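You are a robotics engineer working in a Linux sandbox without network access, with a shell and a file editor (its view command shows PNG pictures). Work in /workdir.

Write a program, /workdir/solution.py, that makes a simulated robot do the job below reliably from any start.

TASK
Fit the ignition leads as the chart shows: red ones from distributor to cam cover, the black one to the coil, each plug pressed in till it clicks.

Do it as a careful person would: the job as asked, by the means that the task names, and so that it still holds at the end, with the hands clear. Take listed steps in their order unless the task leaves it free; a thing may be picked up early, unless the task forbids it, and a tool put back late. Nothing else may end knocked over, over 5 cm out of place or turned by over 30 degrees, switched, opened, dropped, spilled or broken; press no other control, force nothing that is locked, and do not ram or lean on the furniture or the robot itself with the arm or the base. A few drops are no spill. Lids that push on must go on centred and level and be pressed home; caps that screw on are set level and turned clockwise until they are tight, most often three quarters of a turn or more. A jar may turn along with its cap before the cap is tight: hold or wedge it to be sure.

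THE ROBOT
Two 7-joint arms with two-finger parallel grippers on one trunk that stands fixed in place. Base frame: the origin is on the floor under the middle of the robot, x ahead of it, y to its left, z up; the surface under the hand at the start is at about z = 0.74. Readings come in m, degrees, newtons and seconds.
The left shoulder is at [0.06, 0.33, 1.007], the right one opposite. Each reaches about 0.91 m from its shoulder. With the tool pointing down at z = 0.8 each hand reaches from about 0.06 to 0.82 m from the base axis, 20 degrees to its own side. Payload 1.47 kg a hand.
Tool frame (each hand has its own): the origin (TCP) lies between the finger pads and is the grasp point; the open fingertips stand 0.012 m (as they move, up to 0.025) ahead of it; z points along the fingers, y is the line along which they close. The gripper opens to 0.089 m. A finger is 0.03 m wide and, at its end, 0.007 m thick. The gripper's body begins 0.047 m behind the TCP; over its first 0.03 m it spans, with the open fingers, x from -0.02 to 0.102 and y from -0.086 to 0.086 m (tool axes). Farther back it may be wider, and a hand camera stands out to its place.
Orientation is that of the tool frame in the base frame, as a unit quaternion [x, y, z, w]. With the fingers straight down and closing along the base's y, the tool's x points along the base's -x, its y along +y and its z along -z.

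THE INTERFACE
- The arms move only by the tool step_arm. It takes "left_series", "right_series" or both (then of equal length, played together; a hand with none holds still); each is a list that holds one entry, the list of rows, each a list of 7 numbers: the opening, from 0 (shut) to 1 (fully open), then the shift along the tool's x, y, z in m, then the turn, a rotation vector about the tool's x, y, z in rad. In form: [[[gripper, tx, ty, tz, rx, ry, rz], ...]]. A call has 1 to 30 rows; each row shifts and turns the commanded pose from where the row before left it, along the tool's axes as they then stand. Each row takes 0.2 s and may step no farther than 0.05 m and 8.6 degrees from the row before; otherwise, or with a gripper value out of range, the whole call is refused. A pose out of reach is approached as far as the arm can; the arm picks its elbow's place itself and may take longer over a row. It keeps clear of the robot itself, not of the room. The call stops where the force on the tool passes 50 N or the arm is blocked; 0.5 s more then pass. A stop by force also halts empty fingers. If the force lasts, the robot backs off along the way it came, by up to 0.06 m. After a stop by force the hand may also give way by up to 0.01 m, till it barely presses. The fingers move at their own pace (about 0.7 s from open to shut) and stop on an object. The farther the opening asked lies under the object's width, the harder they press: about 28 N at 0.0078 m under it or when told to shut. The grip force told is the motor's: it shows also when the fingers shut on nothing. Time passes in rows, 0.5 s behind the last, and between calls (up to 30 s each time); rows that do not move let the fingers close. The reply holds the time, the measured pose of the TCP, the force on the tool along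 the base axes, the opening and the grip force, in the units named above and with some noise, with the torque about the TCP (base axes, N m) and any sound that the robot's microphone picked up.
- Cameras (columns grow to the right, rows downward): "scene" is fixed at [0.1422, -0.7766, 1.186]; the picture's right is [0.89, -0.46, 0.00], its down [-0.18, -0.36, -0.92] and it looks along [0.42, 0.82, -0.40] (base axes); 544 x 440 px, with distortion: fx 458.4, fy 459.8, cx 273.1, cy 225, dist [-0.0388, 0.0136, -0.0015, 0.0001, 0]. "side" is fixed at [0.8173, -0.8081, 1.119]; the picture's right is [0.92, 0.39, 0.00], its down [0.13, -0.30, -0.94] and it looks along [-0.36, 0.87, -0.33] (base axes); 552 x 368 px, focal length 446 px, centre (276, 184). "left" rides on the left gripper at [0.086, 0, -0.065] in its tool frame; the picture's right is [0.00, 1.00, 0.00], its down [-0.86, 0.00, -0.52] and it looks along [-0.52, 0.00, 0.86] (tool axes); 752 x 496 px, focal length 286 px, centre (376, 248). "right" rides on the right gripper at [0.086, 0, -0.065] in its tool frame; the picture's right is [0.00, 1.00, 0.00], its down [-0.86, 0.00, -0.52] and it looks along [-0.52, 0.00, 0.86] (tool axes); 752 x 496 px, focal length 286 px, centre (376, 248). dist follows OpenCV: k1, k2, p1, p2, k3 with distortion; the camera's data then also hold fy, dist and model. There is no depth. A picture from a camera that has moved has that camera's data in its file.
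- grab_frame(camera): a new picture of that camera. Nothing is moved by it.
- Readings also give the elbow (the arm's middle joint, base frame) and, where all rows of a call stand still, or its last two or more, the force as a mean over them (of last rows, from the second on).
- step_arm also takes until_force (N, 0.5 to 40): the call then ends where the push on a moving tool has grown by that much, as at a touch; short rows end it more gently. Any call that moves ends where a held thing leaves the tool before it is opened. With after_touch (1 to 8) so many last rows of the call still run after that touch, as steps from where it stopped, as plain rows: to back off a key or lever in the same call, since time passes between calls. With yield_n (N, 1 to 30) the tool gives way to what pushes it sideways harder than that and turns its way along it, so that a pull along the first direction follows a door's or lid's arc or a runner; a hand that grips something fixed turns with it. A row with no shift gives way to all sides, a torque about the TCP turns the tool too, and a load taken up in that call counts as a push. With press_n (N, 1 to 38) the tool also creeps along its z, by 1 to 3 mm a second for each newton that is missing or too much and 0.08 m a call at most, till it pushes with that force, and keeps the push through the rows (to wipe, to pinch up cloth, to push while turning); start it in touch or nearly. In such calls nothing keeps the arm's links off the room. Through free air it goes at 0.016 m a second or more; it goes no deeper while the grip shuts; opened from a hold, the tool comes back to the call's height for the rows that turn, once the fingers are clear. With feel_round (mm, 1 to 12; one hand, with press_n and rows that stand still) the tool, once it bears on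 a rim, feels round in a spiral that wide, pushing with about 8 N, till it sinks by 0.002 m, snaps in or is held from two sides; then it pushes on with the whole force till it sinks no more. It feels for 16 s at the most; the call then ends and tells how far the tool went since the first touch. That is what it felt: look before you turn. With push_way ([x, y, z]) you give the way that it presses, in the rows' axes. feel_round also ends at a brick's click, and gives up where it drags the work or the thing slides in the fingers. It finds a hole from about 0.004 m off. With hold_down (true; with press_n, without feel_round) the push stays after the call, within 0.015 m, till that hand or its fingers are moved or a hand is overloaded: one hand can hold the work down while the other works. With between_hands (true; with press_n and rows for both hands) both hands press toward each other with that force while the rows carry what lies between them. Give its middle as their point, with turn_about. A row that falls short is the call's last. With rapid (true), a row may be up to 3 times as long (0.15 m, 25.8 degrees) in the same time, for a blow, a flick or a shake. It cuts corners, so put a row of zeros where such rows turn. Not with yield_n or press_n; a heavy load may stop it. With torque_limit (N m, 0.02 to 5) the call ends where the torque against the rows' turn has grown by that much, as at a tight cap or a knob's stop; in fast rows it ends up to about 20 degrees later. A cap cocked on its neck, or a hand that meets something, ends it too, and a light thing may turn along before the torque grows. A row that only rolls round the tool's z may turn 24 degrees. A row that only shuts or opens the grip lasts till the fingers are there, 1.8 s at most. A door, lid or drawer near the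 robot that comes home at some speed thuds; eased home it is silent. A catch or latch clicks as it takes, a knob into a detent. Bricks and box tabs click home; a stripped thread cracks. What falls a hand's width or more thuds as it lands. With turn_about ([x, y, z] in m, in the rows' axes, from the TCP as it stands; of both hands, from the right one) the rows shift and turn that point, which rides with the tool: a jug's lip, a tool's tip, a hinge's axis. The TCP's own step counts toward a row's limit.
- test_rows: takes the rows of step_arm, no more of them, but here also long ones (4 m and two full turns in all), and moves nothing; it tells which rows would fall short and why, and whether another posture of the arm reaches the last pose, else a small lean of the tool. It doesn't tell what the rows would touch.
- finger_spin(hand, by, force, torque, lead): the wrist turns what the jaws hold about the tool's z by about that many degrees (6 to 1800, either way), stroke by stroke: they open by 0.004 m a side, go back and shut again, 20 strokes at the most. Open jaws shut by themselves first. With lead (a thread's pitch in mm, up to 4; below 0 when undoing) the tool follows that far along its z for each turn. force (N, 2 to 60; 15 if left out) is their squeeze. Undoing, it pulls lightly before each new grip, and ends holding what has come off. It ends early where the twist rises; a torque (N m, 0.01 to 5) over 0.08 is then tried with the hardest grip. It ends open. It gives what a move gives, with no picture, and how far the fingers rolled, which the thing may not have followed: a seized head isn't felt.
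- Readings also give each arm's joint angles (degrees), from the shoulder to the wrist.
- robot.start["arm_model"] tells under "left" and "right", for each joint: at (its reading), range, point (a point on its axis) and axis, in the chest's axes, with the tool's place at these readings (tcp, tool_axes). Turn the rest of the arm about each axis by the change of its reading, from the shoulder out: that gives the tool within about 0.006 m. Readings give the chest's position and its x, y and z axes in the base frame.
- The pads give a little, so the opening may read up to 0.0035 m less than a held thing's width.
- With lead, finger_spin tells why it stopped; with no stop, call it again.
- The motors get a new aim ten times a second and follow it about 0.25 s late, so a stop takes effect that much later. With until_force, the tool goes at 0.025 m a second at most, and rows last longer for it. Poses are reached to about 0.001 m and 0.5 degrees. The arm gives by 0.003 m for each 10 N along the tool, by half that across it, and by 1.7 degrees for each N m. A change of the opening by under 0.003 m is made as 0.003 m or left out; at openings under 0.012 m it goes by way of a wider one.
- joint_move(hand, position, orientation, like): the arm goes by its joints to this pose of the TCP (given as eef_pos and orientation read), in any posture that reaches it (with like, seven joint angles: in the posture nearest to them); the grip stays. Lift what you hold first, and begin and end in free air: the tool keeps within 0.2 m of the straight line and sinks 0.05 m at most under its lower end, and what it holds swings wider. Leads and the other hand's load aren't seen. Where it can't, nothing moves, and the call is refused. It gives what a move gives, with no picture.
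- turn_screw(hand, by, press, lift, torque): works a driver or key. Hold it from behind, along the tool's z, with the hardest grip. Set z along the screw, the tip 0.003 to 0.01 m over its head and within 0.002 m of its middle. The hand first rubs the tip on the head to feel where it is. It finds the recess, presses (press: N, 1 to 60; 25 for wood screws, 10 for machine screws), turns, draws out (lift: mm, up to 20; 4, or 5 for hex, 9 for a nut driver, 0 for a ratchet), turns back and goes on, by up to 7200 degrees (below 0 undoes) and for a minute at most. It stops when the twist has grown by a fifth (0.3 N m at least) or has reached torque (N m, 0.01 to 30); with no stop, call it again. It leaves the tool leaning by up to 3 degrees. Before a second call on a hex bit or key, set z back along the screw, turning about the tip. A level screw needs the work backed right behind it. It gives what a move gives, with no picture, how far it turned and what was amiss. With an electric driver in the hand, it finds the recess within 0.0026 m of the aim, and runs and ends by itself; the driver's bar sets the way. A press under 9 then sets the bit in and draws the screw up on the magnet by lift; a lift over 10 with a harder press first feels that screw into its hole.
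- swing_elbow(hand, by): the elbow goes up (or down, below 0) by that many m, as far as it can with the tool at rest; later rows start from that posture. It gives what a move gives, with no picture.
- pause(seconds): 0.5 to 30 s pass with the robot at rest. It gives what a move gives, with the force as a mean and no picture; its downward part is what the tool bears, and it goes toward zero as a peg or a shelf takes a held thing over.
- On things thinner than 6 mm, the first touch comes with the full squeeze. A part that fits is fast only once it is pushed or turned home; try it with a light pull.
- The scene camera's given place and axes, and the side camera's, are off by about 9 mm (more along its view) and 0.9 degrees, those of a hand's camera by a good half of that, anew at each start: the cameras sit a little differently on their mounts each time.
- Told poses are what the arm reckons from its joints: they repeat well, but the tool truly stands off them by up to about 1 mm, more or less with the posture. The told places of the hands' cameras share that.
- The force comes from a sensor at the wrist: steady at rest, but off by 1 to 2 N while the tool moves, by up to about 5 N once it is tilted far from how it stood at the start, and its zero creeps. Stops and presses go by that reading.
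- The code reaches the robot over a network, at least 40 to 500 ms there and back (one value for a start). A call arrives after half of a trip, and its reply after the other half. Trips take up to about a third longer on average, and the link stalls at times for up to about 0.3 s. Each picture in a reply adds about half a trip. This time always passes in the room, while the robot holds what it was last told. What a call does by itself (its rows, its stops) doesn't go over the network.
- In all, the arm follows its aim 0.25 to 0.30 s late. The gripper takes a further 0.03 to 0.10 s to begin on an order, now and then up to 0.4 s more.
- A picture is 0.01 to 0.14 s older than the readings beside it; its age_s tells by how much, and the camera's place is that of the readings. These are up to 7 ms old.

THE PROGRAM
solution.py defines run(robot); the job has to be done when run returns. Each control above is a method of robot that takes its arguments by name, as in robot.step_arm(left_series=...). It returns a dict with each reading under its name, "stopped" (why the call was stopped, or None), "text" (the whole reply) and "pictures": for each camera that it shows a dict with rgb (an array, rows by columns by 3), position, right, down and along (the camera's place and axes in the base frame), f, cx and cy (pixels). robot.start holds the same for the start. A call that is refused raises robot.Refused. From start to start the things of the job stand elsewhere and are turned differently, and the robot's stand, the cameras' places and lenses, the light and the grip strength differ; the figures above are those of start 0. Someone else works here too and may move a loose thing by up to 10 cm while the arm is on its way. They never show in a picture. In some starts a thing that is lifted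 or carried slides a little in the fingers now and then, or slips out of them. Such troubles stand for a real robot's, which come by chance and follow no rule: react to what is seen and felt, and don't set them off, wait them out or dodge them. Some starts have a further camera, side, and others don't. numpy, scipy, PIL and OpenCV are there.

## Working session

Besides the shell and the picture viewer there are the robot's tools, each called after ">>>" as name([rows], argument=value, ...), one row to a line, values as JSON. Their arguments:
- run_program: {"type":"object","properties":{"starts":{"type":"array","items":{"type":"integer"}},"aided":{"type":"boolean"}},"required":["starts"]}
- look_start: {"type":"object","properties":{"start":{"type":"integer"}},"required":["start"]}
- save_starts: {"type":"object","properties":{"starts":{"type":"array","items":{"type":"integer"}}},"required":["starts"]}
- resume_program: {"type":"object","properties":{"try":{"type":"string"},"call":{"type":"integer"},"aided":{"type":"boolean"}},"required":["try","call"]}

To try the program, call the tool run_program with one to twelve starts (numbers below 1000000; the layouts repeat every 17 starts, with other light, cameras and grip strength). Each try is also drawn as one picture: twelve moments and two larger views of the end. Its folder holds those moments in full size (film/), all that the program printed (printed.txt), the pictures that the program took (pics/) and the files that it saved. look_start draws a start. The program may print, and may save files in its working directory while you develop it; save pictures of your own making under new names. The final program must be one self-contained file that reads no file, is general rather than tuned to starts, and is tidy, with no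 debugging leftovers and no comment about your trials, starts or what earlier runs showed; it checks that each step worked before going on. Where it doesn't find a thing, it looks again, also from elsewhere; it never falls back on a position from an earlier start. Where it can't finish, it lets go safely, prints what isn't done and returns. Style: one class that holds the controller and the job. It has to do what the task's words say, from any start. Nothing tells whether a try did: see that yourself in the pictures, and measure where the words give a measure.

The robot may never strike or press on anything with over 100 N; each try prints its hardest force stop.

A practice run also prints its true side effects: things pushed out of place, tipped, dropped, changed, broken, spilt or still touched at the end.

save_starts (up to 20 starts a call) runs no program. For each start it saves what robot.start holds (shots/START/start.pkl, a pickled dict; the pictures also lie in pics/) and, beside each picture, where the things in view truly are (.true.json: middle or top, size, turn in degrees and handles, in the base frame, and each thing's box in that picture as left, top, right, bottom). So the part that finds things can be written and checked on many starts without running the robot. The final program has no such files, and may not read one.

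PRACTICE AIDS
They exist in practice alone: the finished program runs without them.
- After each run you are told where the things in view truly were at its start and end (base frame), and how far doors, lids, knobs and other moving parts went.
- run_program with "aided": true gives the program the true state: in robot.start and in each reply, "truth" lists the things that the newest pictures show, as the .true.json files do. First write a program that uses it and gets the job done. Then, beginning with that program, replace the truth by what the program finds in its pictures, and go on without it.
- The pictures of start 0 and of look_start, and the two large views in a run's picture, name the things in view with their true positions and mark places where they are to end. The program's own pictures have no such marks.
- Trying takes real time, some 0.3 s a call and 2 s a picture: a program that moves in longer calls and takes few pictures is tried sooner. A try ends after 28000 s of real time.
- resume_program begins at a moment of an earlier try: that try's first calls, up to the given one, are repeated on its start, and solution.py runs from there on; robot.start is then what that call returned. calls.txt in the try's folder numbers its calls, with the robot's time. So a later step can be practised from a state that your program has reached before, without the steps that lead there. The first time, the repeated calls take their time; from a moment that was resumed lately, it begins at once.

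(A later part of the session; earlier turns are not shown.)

```bash
cd /workdir; cat src/10_kin.py src/20_move.py
```

```text
    # ------------------------------------------------------------------ arm model and clearance

    def arm_model(self, hand):
        model = self.state["arm_model"][hand]
        axes, origin = np.array(self.state["chest axes"]).T, np.array(self.state["chest position"])
        return Record(at=np.radians(model["at"]), limits=np.radians(model["range"]),
                      points=np.array(model["point"]) @ axes.T + origin,
                      axes=unit(np.array(model["axis"]) @ axes.T), tcp=axes @ model["tcp"] + origin,
                      tool=Rotation.from_matrix(axes @ np.array(model["tool_axes"]).T).as_matrix())

    def forward(self, hand, joints):
        """Tool place and axes, and each joint's point and axis."""
        arm = self.arms[hand]
        rotation, shift = np.eye(3), np.zeros(3)
        points, axes = np.empty((7, 3)), np.empty((7, 3))
        for i in range(7):
            points[i], axes[i] = rotation @ arm.points[i] + shift, rotation @ arm.axes[i]
            rotation = rotation @ turn(arm.axes[i] * (joints[i] - arm.at[i]))
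            shift = points[i] - rotation @ arm.points[i]
        return rotation @ arm.tcp + shift, rotation @ arm.tool, points, axes

    def inverse(self, hand, place, axes, joints):
        """Joint angles near the given ones that reach the pose with the elbow up and not stretched, or None."""
        low, high = (self.arms[hand].limits + np.radians([10, -10])).T
        low[3] = np.radians(38)
        joints = np.clip(joints, low, high)
        for _ in range(40):
            at, tool, points, turns = self.forward(hand, joints)
            error = np.r_[place - at, 0.25 * turn_vector(axes @ tool.T)]
            if np.linalg.norm(error) < 5e-4:
                return joints
            jacobian = np.vstack([np.cross(turns, at - points).T, 0.25 * turns.T])
            jacobian[:, 2] *= 0.3
            step = jacobian.T @ np.linalg.solve(jacobian @ jacobian.T + 1e-4 * np.eye(6), error)
            step[2] *= 0.3
            joints = np.clip(joints + step * min(1.0, 0.5 / np.abs(step).max()), low, high)
        return None

    def posture(self, hand, place, axes):
        """The upright posture in which all of the job is done, for that pose, or None."""
        shoulder = self.arms[hand].points[0]
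        wrist = place - 0.25 * axes[:, 2] - shoulder
        if np.linalg.norm(wrist) > 0.73:
            return None
        joints = np.radians([0.0, 15, 0, 100, 0, 95, 0])
        joints[0] = np.arctan2(wrist[1], wrist[0]) * np.sign(self.arms[hand].axes[0][2])
        _, tool, _, turns = self.forward(hand, joints)
        swing = turn(np.cross(tool[:, 2], axes[:, 2])) @ tool[:, 0]
        joints[6] = np.arctan2(np.cross(swing, axes[:, 0]) @ axes[:, 2], swing @ axes[:, 0])
        joints[6] *= np.sign(turns[6] @ tool[:, 2])
        joints = self.inverse(hand, place, axes, joints)
        if joints is None or abs(joints[2]) > np.radians(45) or abs(joints[4]) > np.radians(110):
            return None
        return joints

    @staticmethod
    def hand_shape(opening):
        """Spheres (x, y, z, radius) in the tool frame that stand for the gripper; the first 8 are the fingertips."""
        inner, tip = opening / 2, FINGER_TIP - 1.6 * opening ** 2 + 0.0004
        knuckle = 0.046 + 0.37 * opening
        half = [(x, inner + y, tip, 0.0) for x in (-FINGER_HALF_WIDTH, FINGER_HALF_WIDTH) for y in (0.0, 0.006)]
        half += [(x, inner + 0.007, z, 0.0) for x in (-FINGER_HALF_WIDTH, FINGER_HALF_WIDTH) for z in (0.01, -0.012)]
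        half += [(0, inner + 0.005, 0.006, 0.009), (0, inner + 0.008, -0.018, 0.01),
                 (0, (inner + 0.008 + knuckle) / 2, -0.031, 0.009), (0, knuckle, -0.044, 0.009),
                 (0, 0.032, -0.068, 0.025), (0, 0.025, -0.105, 0.032), (0, 0.012, -0.145, 0.039)]
        spheres = [(x, sign * y, z, r) for x, y, z, r in half for sign in (-1, 1)]
        spheres += [(0, 0, -0.068, 0.025), (0, 0, -0.19, 0.042), (0, 0, -0.245, 0.048), (-0.046, 0, -0.095, 0.017),
                    (-0.046, 0, -0.113, 0.017), (0.097, 0, -0.084, 0.022), (0.062, 0, -0.11, 0.01)]
        return np.array(spheres)

    def room_distance(self, points):
        """Distance from points to the fixtures, the chart and the wall beside the cam cover."""
        if not self.sockets:
            return np.full(len(points), 1.0)
        first, last = self.sockets["S1"], self.sockets["S4"]
        along = unit(first - last)
        local = (points - (first + last) / 2) @ np.column_stack([np.cross(along, UP), along, UP])
        wall = max(first[1] + 0.205, 0.47)
        parts = [box_distance(local, (-0.008, 0, -0.058), (0.057, 0.167, 0.05)),
                 box_distance(local, (-0.008, 0, -0.086), (0.067, 0.177, 0.014)),
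                 post_distance(points, self.sockets["C"] - 0.018 * UP, 0.046),
                 post_distance(points, self.sockets["coil"] - 0.018 * UP, 0.026),
                 post_distance(points, self.sockets["coil"] - 0.092 * UP, 0.036),
                 wall - points[:, 1], box_distance(points, (0.3, wall, 1.01), (1.0, 0.05, 0.025))]
        for name, top in self.sockets.items():
            parts.append(post_distance(points, top, 0.016 if name[0] == "S" else 0.0095))
            if name in self.fitted:
                parts.append(post_distance(points, top + BOOT_LENGTH * UP, BOOT_RADIUS))
        if self.chart is not None:
            parts.append(self.chart_distance(points))
        return np.min(parts, axis=0)

    def chart_distance(self, points):
        """The chart leans back from the front edge of its foot."""
        chart = self.chart
        offset = points - chart.middle
        ahead = offset @ chart.facing + 0.25 * np.maximum(offset[:, 2] - 0.06, 0)
        over = np.stack([ahead, np.abs(offset @ np.cross(UP, chart.facing)) - chart.half_width, offset[:, 2] - 0.33], -1)
        return np.linalg.norm(np.maximum(over, 0), axis=-1) + np.minimum(over.max(-1), 0)

    def hand_clearance(self, place, axes, opening):
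        """Least gap between the gripper and the room; the fingers may touch the bench."""
        shape = self.hand_shape(opening)
        points = place + shape[:, :3] @ axes.T
        gaps = self.room_distance(points) - shape[:, 3]
        body = shape[:, 2] < -0.02
        return min(gaps.min(), (points[body, 2] - shape[body, 3]).min() - BENCH)

    def arm_clearance(self, hand, joints):
        points = self.forward(hand, joints)[2]
        elbow, wrist = points[3], points[4]
        spots = np.array([elbow + (wrist - elbow) * k for k in (0, 0.33, 0.66, 1)])
        gaps = np.minimum(self.room_distance(spots), spots[:, 2] - BENCH)
        return (gaps - (0.08, 0.06, 0.06, 0.06)).min()

    def usable(self, hand, place, axes, opening, gap):
        """The posture for a pose that is in reach and that far clear of the room, or None."""
        if self.hand_clearance(place, axes, opening) < gap:
            return None
        joints = self.posture(hand, place, axes)
        return joints if joints is not None and self.arm_clearance(hand, joints) > 0 else None

    # ------------------------------------------------------------------ motion

    def pose(self, hand):
        return (np.array(self.state[hand + "_eef_pos"]),
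                Rotation.from_quat(self.state[hand + "_orientation"]).as_matrix())

    def joints(self, hand):
        return np.radians(self.state[hand + "_joint angles"])

    def force(self, hand):
        return np.array(self.state[hand + "_force"])

    def take_reply(self, reply):
        self.state = reply
        heard = " ".join(line for line in reply["text"].split("\n") if line.startswith("heard"))
        self.clicks += "snap" in heard or "click" in heard

    @staticmethod
    def between(start, end, step, angle):
        """Poses along the straight way from start to end, at most step m and angle degrees apart."""
        swing = turn_vector(start[1].T @ end[1])
        count = max(np.linalg.norm(end[0] - start[0]) / step, np.degrees(np.linalg.norm(swing)) / angle, 1)
        shares = np.linspace(0, 1, int(np.ceil(count)) + 1)[1:]
        return [(start[0] + (end[0] - start[0]) * k, start[1] @ turn(swing * k)) for k in shares]

    def follow(self, hand, poses, step=0.035, angle=7.0, **options):
        """Run the tool through the poses; False if the robot stopped it on the way."""
        rows, last = [], self.aim[hand]
        for pose in poses:
            for place, axes in self.between(last, pose, step, angle):
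                shift, swing = last[1].T @ (place - last[0]), turn_vector(last[1].T @ axes)
                rows.append([self.opening[hand] / FULL_OPENING, *shift.tolist(), *swing.tolist()])
                last = place, axes
        for first in range(0, len(rows), 30):
            self.take_reply(self.robot.step_arm(**{hand + "_series": [rows[first:first + 30]]}, **options))
            if self.state["stopped"] or "out of reach" in self.state["text"]:
                self.aim[hand] = self.pose(hand)
                return False
        self.aim[hand] = last
        return True

    def shift(self, hand, by, **options):
        place, axes = self.aim[hand]
        return self.follow(hand, [(place + by, axes)], **options)

    def settle(self, hand, place, axes, tolerance=0.0005):
        """Go to a pose and trim what is left between the aim and the reading."""
        self.follow(hand, [(place, axes)], step=0.02)
        for _ in range(3):
            at, tool = self.pose(hand)
            if np.linalg.norm(at - place) < tolerance:
                break
            self.follow(hand, [(self.aim[hand][0] + place - at, axes @ tool.T @ self.aim[hand][1])])
            if np.linalg.norm(self.aim[hand][0] - place) > 0.003:
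                break

    def set_opening(self, hand, width):
        self.opening[hand] = width
        self.follow(hand, [self.aim[hand]])
        return self.state[hand + "_opening"]

    def swing_to(self, hand, place, axes, joints):
        """Joint move, which also puts the elbow back into its upright posture."""
        self.take_reply(self.robot.joint_move(hand=hand, position=place.tolist(), like=np.degrees(joints).tolist(),
                                              orientation=Rotation.from_matrix(axes).as_quat().tolist()))
        self.aim[hand] = self.pose(hand) if self.state["stopped"] else (place, axes)
        return not self.state["stopped"]

    def route_clearance(self, hand, poses):
        """Least gap to the room along a route, or -1 where the arm can't follow it."""
        last, joints, least = self.aim[hand], self.joints(hand), 1.0
        for pose in poses:
            for place, axes in self.between(last, pose, 0.03, 10):
                joints = self.inverse(hand, place, axes, joints)
                if joints is None:
                    return -1.0
                gap = self.hand_clearance(place, axes, self.opening[hand])
                least = min(least, gap, self.arm_clearance(hand, joints) + 0.02)
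            last = pose
        return least
```

```bash
cd /workdir; cat src/30_sockets.py; cat dev/base.py; cat dev/e5.py
```

```text
    # ------------------------------------------------------------------ pictures, sockets and camera calibration

    def picture(self, hand):
        picture = self.robot.grab_frame(camera=hand)["pictures"][hand]
        return self.make_view(hand, picture, self.state[hand + "_opening"])

    def make_view(self, hand, picture, opening):
        told_axes = Rotation.from_matrix(np.column_stack([picture[k] for k in ("right", "down", "along")])).as_matrix()
        view = Record(hand=hand, rgb=picture["rgb"].astype(np.float32), f=picture["f"], opening=opening,
                      centre=np.array([picture["cx"], picture["cy"]]) - 0.5, told=(np.array(picture["position"]), told_axes))
        return self.correct_view(view, self.camera_error[hand])

    @staticmethod
    def correct_view(view, error):
        place, axes = view.told
        view.place, view.axes = place + axes @ error[:3], axes @ turn(error[3:])
        return view

    @staticmethod
    def roundness(image, step):
        """Share of the contrast round each pixel of a top view that rings of a socket's size explain."""
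        reach = int(0.0082 / step)
        y, x = np.mgrid[-reach:reach + 1, -reach:reach + 1] * step
        radius = np.hypot(x, y)
        inside = radius <= 0.0082
        knots = (0, 0.0032, 0.004, 0.0048, 0.0056, 0.0064)
        shapes = [np.ones_like(x), x, y] + [np.interp(radius, knots, ring) for ring in np.eye(6)[1:]]
        image = image.astype(float)
        parts = []
        for column in np.linalg.qr(np.array([shape[inside] for shape in shapes]).T)[0].T:
            kernel = np.zeros_like(x)
            kernel[inside] = column
            parts.append((cv2.filter2D(image, -1, kernel) ** 2).sum(-1))
        total = cv2.filter2D((image ** 2).sum(-1), -1, inside.astype(float)) - sum(parts[:3])
        return sum(parts[3:]) / (total + 20.0 * inside.sum())

    def round_marks(self, view, grid, step, least):
        """Places (n, 3) and scores of the socket-like marks on a level grid."""
        score = self.roundness(sample(view, view.rgb, grid), step)
        peaks = (score == ndimage.maximum_filter(score, int(0.008 / step) | 1)) & (score > least)
        peaks[[0, -1], :] = peaks[:, [0, -1]] = False
        places = []
        for i, j in np.argwhere(peaks):
            lines = score[i - 1:i + 2, j], score[i, j - 1:j + 2]
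            fine = [(c - a) / (2 * max(2 * b - a - c, 1e-9)) for a, b, c in lines]
            places.append(grid[i, j] + step * np.r_[fine, 0])
        return np.array(places).reshape(-1, 3), score[peaks]

    def find_sockets(self, views):
        """Rough places of all ten sockets from the patterns that they form, or None."""
        grid = plane_grid((0.18, 0.66), (-0.45, 0.5), BENCH + SOCKET_HEIGHT, 0.001)
        marks = [(view, *self.round_marks(view, grid, 0.001, 0.6)) for view in views]
        best = {"towers": (3.2, None), "cover": (3.0, None), "coil": (0.7, None)}

        def consider(kind, score, found):
            if score > best[kind][0]:
                best[kind] = score, found

        def match(places, scores, wanted, slack):
            gaps = np.linalg.norm(places[:, None] - wanted, axis=-1)
            hit, near = gaps.min(0) < slack, gaps.argmin(0)
            return (scores[near] * hit).sum(), np.where(hit[:, None], places[near], wanted)

        for view, places, scores in marks:
            for i, j in itertools.permutations(range(len(places)), 2):
                way = places[j] - places[i]
                length = np.linalg.norm(way)
                if abs(length - TOWER_CIRCLE) < 0.003:
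                    ring = [np.zeros(3)] + [turn(-UP * k * np.pi / 2) @ way for k in range(4)]
                    consider("towers", *match(places, scores, places[i] + ring, 0.003))
                if abs(length - 3 * COVER_PITCH) < 0.014:
                    score, line = match(places, scores, places[i] + np.outer(range(4), way / 3), 0.003)
                    if all(self.has_dark_collar(view, place) for place in line):
                        consider("cover", score, line)
        towers, cover = best["towers"][1], best["cover"][1]
        if towers is None or cover is None:
            return None
        for view, places, scores in marks:
            for place, score in zip(places, scores):
                if np.linalg.norm(place - towers[0]) > 0.08 and self.stands_on_blue(view, place):
                    consider("coil", score, place)
        if best["coil"][1] is None:
            return None
        if np.linalg.norm(cover[0] - towers[0]) < np.linalg.norm(cover[3] - towers[0]):
            cover = cover[::-1]
        found = {"C": towers[0], "coil": best["coil"][1]}
        found.update({f"S{k + 1}": place for k, place in enumerate(cover)})
        found.update({f"T{number}": place for number, place in zip(FIRING_ORDER, towers[1:])})
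        return found

    @staticmethod
    def has_dark_collar(view, place):
        ring = heading(np.arange(0, 360, 20))
        collar, around = (np.median(sample(view, view.rgb, place + ring * r).mean(-1)) for r in (0.011, 0.026))
        return collar < 0.85 * around

    @staticmethod
    def stands_on_blue(view, place):
        """Whether a mark is the tip of the coil: grey itself, with the blue can under it."""
        ring = heading(np.arange(0, 360, 15))
        can = sample(view, view.rgb, place - 0.03 * UP + ring * 0.019) + 4
        tip = sample(view, view.rgb, place + ring * 0.007) + 4
        blue = np.log(can[:, 2] / can[:, 0])
        return np.percentile(blue, 35) > 0.2 and np.median(np.log(tip[:, 2] / tip[:, 0])) < np.median(blue) - 0.15

    def sight_sockets(self, view, sockets, slack):
        """Pixels of those sockets that show clearly within slack of where they are expected."""
        seen = {}
        for name, place in sockets.items():
            way = view.place - place
            if np.linalg.norm(way) > 0.42 or unit(way)[2] < 0.45:
                continue
            reach = slack + 0.009
            grid = plane_grid(place[0] + np.array([-reach, reach]), place[1] + np.array([-reach, reach]), place[2], 0.0004)
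            places, scores = self.round_marks(view, grid, 0.0004, 0.7)
            scores = scores * (np.linalg.norm(places - place, axis=1) < slack)
            if scores.any():
                pixel = project(view, places[scores.argmax()])
                if (pixel > 12).all() and (pixel < np.array(view.rgb.shape[1::-1]) - 12).all():
                    seen[name] = pixel
        return seen

    def calibrate(self, hand, views):
        """Fit the hand camera's mounting error and the sockets' places, as that arm reckons them, to its views."""
        names, sockets = list(self.sockets), dict(self.sockets)
        error, misses = np.zeros(6), np.zeros(0)
        for slack in (0.014, 0.004):
            sights = [self.sight_sockets(self.correct_view(view, error), sockets, slack) for view in views]
            rough = np.array([self.sockets[name] for name in names])

            def residuals(x):
                places, wobble = dict(zip(names, x[6:36].reshape(-1, 3))), x[36:].reshape(-1, 6)
                parts = [x[:3] / 0.005, x[3:6] / 0.01, (x[6:36].reshape(-1, 3) - rough).ravel() / 0.02,
                         (x[8:36:3] - BENCH - SOCKET_HEIGHT) / 0.001, (x[8:36:3] - x[8:36:3].mean()) / 0.0002,
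                         wobble[:, :3].ravel() / 0.0004, wobble[:, 3:].ravel() / 0.001]
                for view, seen, extra in zip(views, sights, wobble):
                    self.correct_view(view, x[:6] + extra)
                    parts += [(project(view, places[name]) - pixel) / 0.3 for name, pixel in seen.items()]
                return np.concatenate(parts)

            start = np.r_[error, np.ravel([sockets[name] for name in names]), np.zeros(6 * len(views))]
            fit = least_squares(residuals, start, loss="soft_l1", f_scale=3, x_scale=0.001)
            error, sockets = fit.x[:6], dict(zip(names, fit.x[6:36].reshape(-1, 3)))
            misses = fit.fun[len(fit.fun) - 2 * sum(map(len, sights)):] * 0.3
        for view in views:
            self.correct_view(view, error)
        self.camera_error[hand], self.sockets_by[hand] = error, sockets
        return {name: sum(name in seen for seen in sights) for name in names}, misses

    def banded_tower(self, views):
        """Name of the tower whose side shows the most yellow, or None."""
        yellow = {}
        for number in FIRING_ORDER:
            top, shares = self.sockets[f"T{number}"], []
            for view in views:
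                way = view.place - top
                if np.linalg.norm(way) < 0.4 and unit(way)[2] < 0.9:
                    ring = heading(np.degrees(np.arctan2(way[1], way[0])) + np.arange(-50, 51, 10)) * 0.0097
                    wall = sample(view, view.rgb, top + ring[:, None] - np.outer(np.arange(0.002, 0.018, 0.001), UP)) + 6
                    shares.append(np.mean((wall[..., 1] > 1.7 * wall[..., 2]) & (wall[..., 1] > 0.65 * wall[..., 0])))
            yellow[f"T{number}"] = np.mean(shares) if shares else 0.0
        first, second = sorted(yellow, key=yellow.get, reverse=True)[:2]
        return first if yellow[first] > 0.05 + 2 * yellow[second] else None

import numpy as np, cv2, pickle, time, os, sys
from scipy.spatial.transform import Rotation as Rot
np.set_printoptions(precision=4,suppress=True,linewidth=200)
def unit(v):
    v=np.asarray(v,float); return v/np.linalg.norm(v)
CAM_P=np.array([0.086,0,-0.065]); 
CAM_R=np.array([[0,1,0],[-0.857,0,-0.515],[-0.515,0,0.857]]).T
def look(campos,target,down):
    a=unit(np.array(target)-np.array(campos)); d=unit(np.array(down)-a*(a@np.array(down))); r=np.cross(d,a)
    R=np.array([r,d,a]).T@CAM_R.T
    R=Rot.from_matrix(R).as_matrix()
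    return np.array(campos)-R@CAM_P,R
class B:
    def __init__(s,robot):
        s.r=robot; s.last=robot.start; s.g={h:min(1,robot.start[h+'_opening']/0.089) for h in('left','right')}; s.n=0
    def pose(s,h):
        return np.array(s.last[h+'_eef_pos']),Rot.from_quat(s.last[h+'_orientation']).as_matrix()
    def rows(s,h,p,R,g=None,step=0.04,ang=7.5,frm=None):
        p0,R0=frm or s.pose(h); g=s.g[h] if g is None else g
        rv=Rot.from_matrix(R0.T@R).as_rotvec()
        n=max(1,int(np.ceil(max(np.linalg.norm(p-p0)/step,np.degrees(np.linalg.norm(rv))/ang))))
        out=[]
        for i in range(n):
            Ri=R0@Rot.from_rotvec(rv*i/n).as_matrix()
            out.append([float(g),*map(float,Ri.T@(p-p0)/n),*map(float,rv/n)])
        return out
    def play(s,h,rows,**k):
        for i in range(0,len(rows),30):
            s.last=s.r.step_arm(**{h+'_series':[rows[i:i+30]]},**k)
            if s.last['stopped']: print('STOP',h,s.last['stopped']); break
        s.g[h]=rows[-1][0]
        return s.last
    def move(s,h,p,R=None,g=None,step=0.04,ang=7.5,**k):
        p=np.array(p,float); R=s.pose(h)[1] if R is None else R
        s.play(h,s.rows(h,p,R,g,step,ang),**k)
        q,Q=s.pose(h); print('move',h,p,'err',(q-p)*1000,round(np.degrees(Rot.from_matrix(Q.T@R).magnitude()),2),s.last[h+'_joint angles'],'F',s.last[h+'_force'],'t',s.last['time'])
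        return s.last
    def grip(s,h,g):
        return s.play(h,[[g,0,0,0,0,0,0]])
    def snap(s,c,name=None):
        r=s.r.grab_frame(camera=c); p=r['pictures'][c]; s.n+=1
        d=dict(p); d['read']={k:v for k,v in r.items() if k!='pictures'}
        pickle.dump(d,open(f'snap_{name or s.n}.pkl','wb'))
        cv2.imwrite(f'snap_{name or s.n}.png',p['rgb'][...,::-1])
        return p
UP=np.array([0,0,1.])
def pickR(a,t):
    t=np.radians(t); a=unit(a); z=a*np.sin(t)-UP*np.cos(t); x=a*np.cos(t)+UP*np.sin(t); return np.array([x,np.cross(z,x),z]).T
def insR(hdeg,t):
    t=np.radians(t); h=np.array([np.cos(np.radians(hdeg)),np.sin(np.radians(hdeg)),0]); z=-UP*np.sin(t)+h*np.cos(t); x=-UP*np.cos(t)-h*np.sin(t); return np.array([x,np.cross(z,x),z]).T
DOWN=Rot.from_quat([0,1,0,0]).as_matrix()
def jm(b,h,p,R,like):
    b.last=b.r.joint_move(hand=h,position=list(map(float,p)),orientation=list(map(float,Rot.from_matrix(R).as_quat())),like=list(map(float,like)))
    q,Q=b.pose(h); print('jm',h,np.array(p),'err',(q-p)*1000,round(np.degrees(Rot.from_matrix(Q.T@R).magnitude()),2),b.last[h+'_joint angles'],b.last['stopped'],'t',b.last['time'])
def brief(b,h):
    print('\n'.join('     '+l for l in b.last['text'].split('\n') if not l.startswith(('chest','left' if h=='right' else 'right',h+'_joint',h+'_elbow',h+' joints'))))
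def run(robot):
    b=B(robot); b.g['right']=0
    R=insR(90,55); S=np.array([0.4420,-0.0820,0.841]); off=np.array([0,0.0185,-0.044])
    sys.stdout.write=sys.stdout.write
    def mv(p,**k): b.play('right',b.rows('right',p,R,step=k.pop('step',0.02)),**k)
    mv(S-off+UP*0.05)
    def log(i):
        l=b.last; print(i,((b.pose('right')[0]+off-S)*1000).round(1),l['right_force'],[x for x in l['text'].split('\n') if not x.startswith(('left','right_','chest','time','right joints','stopped in'))])
    for o in [(1.5,0),(2.5,0),(3.5,0),(-1.5,0),(-2.5,0),(0,1.5),(0,2.5),(0,-1.5),(0,-2.5)]:
        o=np.r_[o,0]/1000
        mv(S-off+o+UP*0.006); mv(S-off+o+UP*0.003)
        mv(S-off+o-UP*0.012,step=0.001,until_force=6); log(o*1000)
        mv(b.pose('right')[0]+UP*0.012)
    for o in [(3.5,0),(0,-4)]:
        o=np.r_[o,0]/1000
        mv(S-off+o+UP*0.006); mv(S-off+o+UP*0.002); t=b.last['time']
        b.play('right',[[0,0,0,0,0,0,0]]*3,press_n=10,feel_round=5,push_way=list(R.T@-UP)); log(o*1000); print(b.last['time']-t)
        mv(b.pose('right')[0]+UP*0.016); log('up')
    b.snap('right')
    mv(S-off+UP*0.002); t=b.last['time']
    b.play('right',[[0,0,0,0,0,0,0]]*12,press_n=25,yield_n=2,push_way=list(R.T@-UP)); log('press'); print(b.last['time']-t)
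```

View /workdir/start0/pics/000_scene.png

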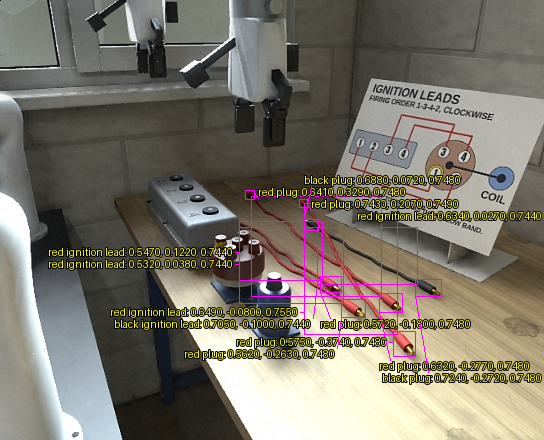

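```bash
cd /workdir; python3 mont.py v/m1.png 2 1 shots/0/pics/000_left.png shots/0/pics/000_right.png shots/3/pics/000_left.png shots/3/pics/000_right.png; ls shots/0/pics; cat shots/0/pics/000_right.true.json | head -60; cat mont.py
```

```text
000_left.json
000_left.png
000_left.true.json
000_right.json
000_right.png
000_right.true.json
000_scene.json
000_scene.png
000_scene.true.json
000_side.json
000_side.png
000_side.true.json
{"time_s": 0.0, "things": [{"name": "red ignition lead", "centre": [0.649, -0.08, 0.755], "corners": [[0.58, -0.351, 0.748], [0.58, -0.351, 0.748], [0.736, 0.185, 0.751], [0.736, 0.185, 0.751]], "top_z": 0.771, "box": [257, 260, 582, 340]}, {"name": "red plug", "centre": [0.743, 0.207, 0.749], "size": [0.016, 0.016, 0.05], "yaw": 164.0, "tilt": 84, "foot_top_z": [0.737, 0.761], "box": [578, 334, 603, 346]}, {"name": "red plug", "centre": [0.575, -0.374, 0.748], "size": [0.016, 0.016, 0.05], "yaw": -12.0, "tilt": 90, "foot_top_z": [0.738, 0.758], "box": [222, 252, 259, 266]}, {"name": "red ignition lead", "centre": [0.547, 0.122, 0.744], "corners": [[0.523, 0.401, 0.748], [0.57, -0.157, 0.748], [0.57, -0.157, 0.748], [0.523, 0.401, 0.748]], "top_z": 0.748, "box": [389, 227, 752, 259]}, {"name": "red plug", "centre": [0.521, 0.424, 0.748], "size": [0.016, 0.016, 0.05], "yaw": -2.0, "tilt": 90, "foot_top_z": [0.74, 0.756]}, {"name": "red plug", "centre": [0.572, -0.18, 0.748], "size": [0.016, 0.016, 0.05], "yaw": 2.0, "tilt": 90, "foot_top_z": [0.74, 0.756], "box": [355, 252, 389, 264]}, {"name": "red ignition lead", "centre": [0.532, 0.038, 0.744], "corners": [[0.503, 0.317, 0.748], [0.56, -0.241, 0.748], [0.56, -0.241, 0.748], [0.503, 0.317, 0.748]], "top_z": 0.748, "box": [331, 222, 647, 253]}, {"name": "red plug", "centre": [0.5, 0.339, 0.748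], "size": [0.016, 0.016, 0.05], "yaw": -141.0, "tilt": 90, "foot_top_z": [0.74, 0.756]}, {"name": "red plug", "centre": [0.562, -0.263, 0.748], "size": [0.016, 0.016, 0.05], "yaw": -2.0, "tilt": 90, "foot_top_z": [0.74, 0.756], "box": [297, 246, 332, 258]}, {"name": "red ignition lead", "centre": [0.634, 0.027, 0.744], "corners": [[0.64, 0.306, 0.748], [0.632, -0.254, 0.748], [0.632, -0.254, 0.748], [0.64, 0.306, 0.748]], "top_z": 0.748, "box": [326, 284, 680, 297]}, {"name": "red plug", "centre": [0.641, 0.329, 0.748], "size": [0.016, 0.016, 0.05], "yaw": 175.0, "tilt": 90, "foot_top_z": [0.74, 0.756], "box": [675, 290, 710, 301]}, {"name": "red plug", "centre": [0.632, -0.277, 0.748], "size": [0.016, 0.016, 0.05], "yaw": 0.0, "tilt": 90, "foot_top_z": [0.74, 0.756], "box": [294, 284, 327, 295]}, {"name": "black ignition lead", "centre": [0.705, -0.1, 0.744], "corners": [[0.691, 0.05, 0.748], [0.721, -0.249, 0.748], [0.721, -0.249, 0.748], [0.691, 0.05, 0.748]], "top_z": 0.748, "box": [333, 315, 509, 332]}, {"name": "black plug", "centre": [0.688, 0.072, 0.748], "size": [0.016, 0.016, 0.05], "yaw": -174.0, "tilt": 90, "foot_top_z": [0.739, 0.757], "box": [507, 311, 539, 322]}, {"name": "black plug", "centre": [0.724, -0.272, 0.748], "size": [0.016, 0.016, 0.05], "yaw": 4.0, "tilt": 90, "foot_top_z": [0.74, 0.757], "box": [305, 326, 334, 337]}]}import sys,cv2,numpy as np
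def mont(files,out,cols=2,scale=1.0,labels=None):
    ims=[]
    for i,f in enumerate(files):
        im=cv2.imread(f) if isinstance(f,str) else f.copy()
        if scale!=1: im=cv2.resize(im,None,fx=scale,fy=scale,interpolation=cv2.INTER_AREA if scale<1 else cv2.INTER_CUBIC)
        l=labels[i] if labels else (f[-34:] if isinstance(f,str) else str(i))
        cv2.putText(im,l,(4,14),0,0.45,(0,255,0),1)
        ims.append(im)
    h=max(i.shape[0] for i in ims);w=max(i.shape[1] for i in ims)
    rows=(len(ims)+cols-1)//cols
    M=np.zeros((rows*h,cols*w,3),np.uint8)
    for i,im in enumerate(ims):
        M[(i//cols)*h:(i//cols)*h+im.shape[0],(i%cols)*w:(i%cols)*w+im.shape[1]]=im
    cv2.imwrite(out,M)
if __name__=='__main__':
    mont(sys.argv[4:],sys.argv[1],int(sys.argv[2]),float(sys.argv[3]))
```

View /workdir/v/m1.png

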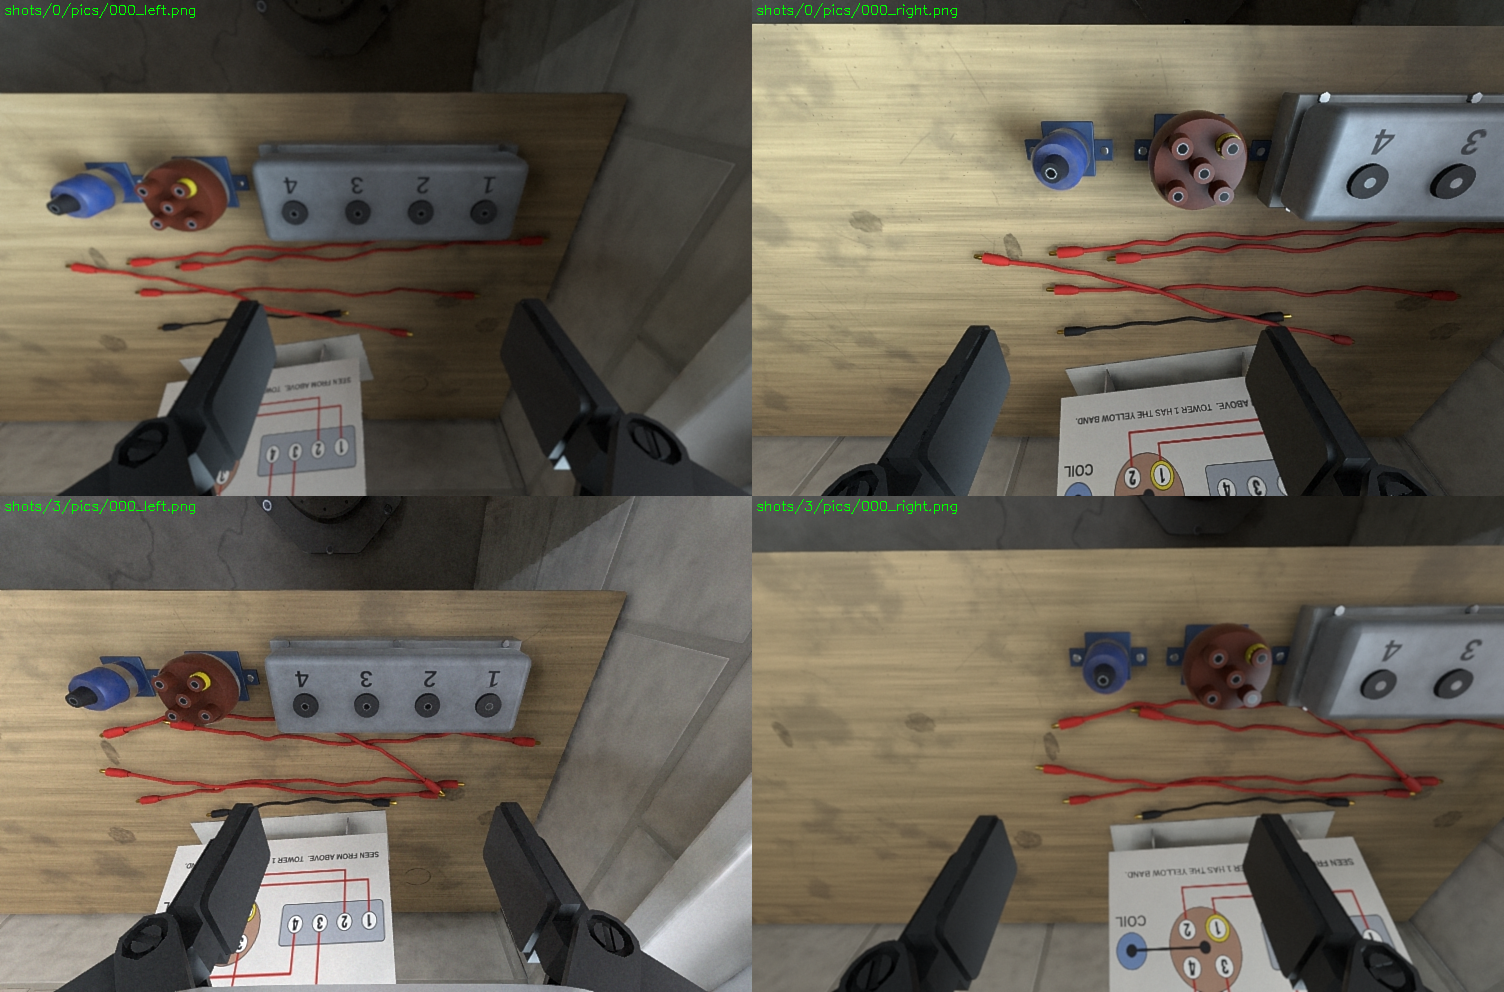

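```bash
cd /workdir; python3 - <<'E'
import pickle,numpy as np
np.set_printoptions(precision=3,suppress=True,linewidth=200)
rows=pickle.load(open('dev/rows.pkl','rb'))
for k in range(17):
    s=pickle.load(open(f'shots/{k}/start.pkl','rb'))
    print(k,s['left_eef_pos'],s['right_eef_pos'],s['left_joint angles'][6],s['right_joint angles'][6],s['chest position'],list(s['pictures']), rows.get(k,{}) and rows[k]['C'])
print(s['arm_model']['left']['range'],s['arm_model']['left']['axis'])
E
cat dev/t3.py; ls runs/009_start0 runs/009_start0/pics; tail -5 runs/009_start0/calls.txt
```

```text
0 [0.3592, 0.156, 1.1061] [0.4285, -0.1744, 1.0423] -142.0 -139.9 [-0.0, -0.0002, 1.0071] ['scene', 'right', 'left', 'side'] [ 0.422 -0.103  0.84 ]
1 [0.4132, 0.2087, 1.0783] [0.4347, -0.1591, 1.052] -155.6 -139.5 [-0.0001, 0.0001, 1.007] ['scene', 'right', 'left', 'side'] {}
2 [0.3385, 0.1967, 1.1242] [0.3734, -0.5798, 1.0878] -139.5 139.3 [0.0001, 0.0001, 1.007] ['scene', 'right', 'left', 'side'] [ 0.468 -0.051  0.84 ]
3 [0.3652, 0.1409, 1.1159] [0.4083, -0.218, 1.072] -139.4 -139.1 [0.0, -0.0001, 1.0071] ['scene', 'right', 'left', 'side'] [ 0.421 -0.103  0.84 ]
4 [0.3741, 0.1153, 1.115] [0.439, -0.1465, 1.048] -138.0 -141.4 [0.0001, -0.0001, 1.007] ['scene', 'right', 'left', 'side'] [ 0.416 -0.105  0.84 ]
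5 [0.4085, 0.2176, 1.0708] [0.4094, -0.2155, 1.0699] -156.3 -139.2 [-0.0002, -0.0001, 1.007] ['scene', 'right', 'left', 'side'] [ 0.471 -0.102  0.84 ]
6 [0.4083, 0.2177, 1.0264] [0.3685, -0.1317, 1.1072] -155.9 -139.9 [-0.0002, -0.0001, 1.0068] ['scene', 'right', 'left', 'side'] [ 0.476 -0.107  0.84 ]
7 [0.3479, 0.1783, 1.1296] [0.3677, -0.1337, 1.0859] -143.2 -139.0 [-0.0001, -0.0, 1.007] ['scene', 'right', 'left', 'side'] [ 0.419 -0.099  0.84 ]
8 [0.4258, 0.1817, 1.0258] [0.3593, -0.1563, 1.1149] -154.0 -138.2 [0.0, 0.0001, 1.0069] ['scene', 'right', 'left', 'side'] [ 0.316 -0.103  0.84 ]
9 [0.3941, 0.2428, 1.0956] [0.447, -0.1231, 1.0331] -134.8 -149.8 [0.0, 0.0, 1.0071] ['scene', 'right', 'left', 'side'] [ 0.473 -0.05   0.84 ]
10 [0.4086, 0.2721, 1.0498] [0.3826, -0.085, 1.0835] -152.5 -140.9 [0.0001, -0.0, 1.0071] ['scene', 'right', 'left', 'side'] [ 0.323 -0.011  0.84 ]
11 [0.4407, 0.1415, 1.0292] [0.4301, -0.1718, 1.0613] -147.7 -139.3 [-0.0001, 0.0001, 1.007] ['scene', 'right', 'left', 'side'] [ 0.422 -0.104  0.84 ]
12 [0.441, 0.1414, 1.0266] [0.4062, -0.2209, 1.0951] -144.3 -139.5 [-0.0001, 0.0001, 1.007] ['scene', 'right', 'left', 'side'] [ 0.421 -0.102  0.84 ]
13 [0.4027, 0.2281, 1.089] [0.4298, -0.172, 1.0533] -157.1 -139.1 [-0.0, -0.0002, 1.007] ['scene', 'right', 'left', 'side'] [ 0.367 -0.068  0.84 ]
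14 [0.3737, 0.1161, 1.1168] [0.3566, -0.163, 1.1251] -141.3 -137.5 [0.0, 0.0, 1.007] ['scene', 'right', 'left', 'side'] [ 0.314 -0.101  0.84 ]
15 [0.4596, 0.1997, 1.0267] [0.3682, -0.1337, 1.1111] -149.5 -140.1 [-0.0001, -0.0, 1.0068] ['scene', 'right', 'left', 'side'] [ 0.412 -0.055  0.84 ]
16 [0.4117, 0.2104, 1.0433] [0.4257, -0.182, 1.0728] -155.5 -139.4 [-0.0, -0.0, 1.0072] ['scene', 'right', 'left', 'side'] [ 0.47  -0.105  0.84 ]
[[-175.0, 175.0], [-116.0, 118.0], [-175.0, 175.0], [-3.0, 181.0], [-175.0, 175.0], [-95.0, 178.0], [-175.0, 175.0]] [[0.0, 0.0, -1.0], [0.614, 0.7893, 0.0], [0.2929, -0.2279, -0.9286], [0.3887, 0.9157, -0.1021], [-0.8834, 0.4019, 0.2408], [0.4142, 0.9102, 0.0004], [0.0008, -0.0008, 1.0]]
import glob,pickle,time,json
exec(''.join(open(f).read() for f in sorted(glob.glob('src/[0-3]*.py'))))
np.set_printoptions(precision=4,suppress=True,linewidth=200)
ROWS={}
for s in range(17):
    st=pickle.load(open(f'shots/{s}/start.pkl','rb')); F=LeadFitter(Record(start=st)); t=time.time()
    V=[F.make_view(h,st['pictures'][h],.089) for h in SIDE]
    S=F.find_sockets(V)
    if S is None: print(s,None); continue
    F.sockets=S; b=F.banded_tower(V); ROWS[s]=S
    print(s,S['C'],(S['coil']-S['C'])[:2],(S['S1']-S['C'])[:2],(S['S4']-S['C'])[:2],b,b and (S[b]-S['C'])[:2],round(time.time()-t,1))
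pickle.dump(ROWS,open('dev/rows.pkl','wb'))
runs/009_start0:
calls.txt
film
film.png
pics
printed.txt
snap_1.pkl
snap_1.png
solution.py

runs/009_start0/pics:
078_right.json
078_right.png
59 112.7 s step_arm
60 113.7 s step_arm
61 114.0 s grab_frame
62 115.2 s step_arm
63 118.4 s step_arm
```

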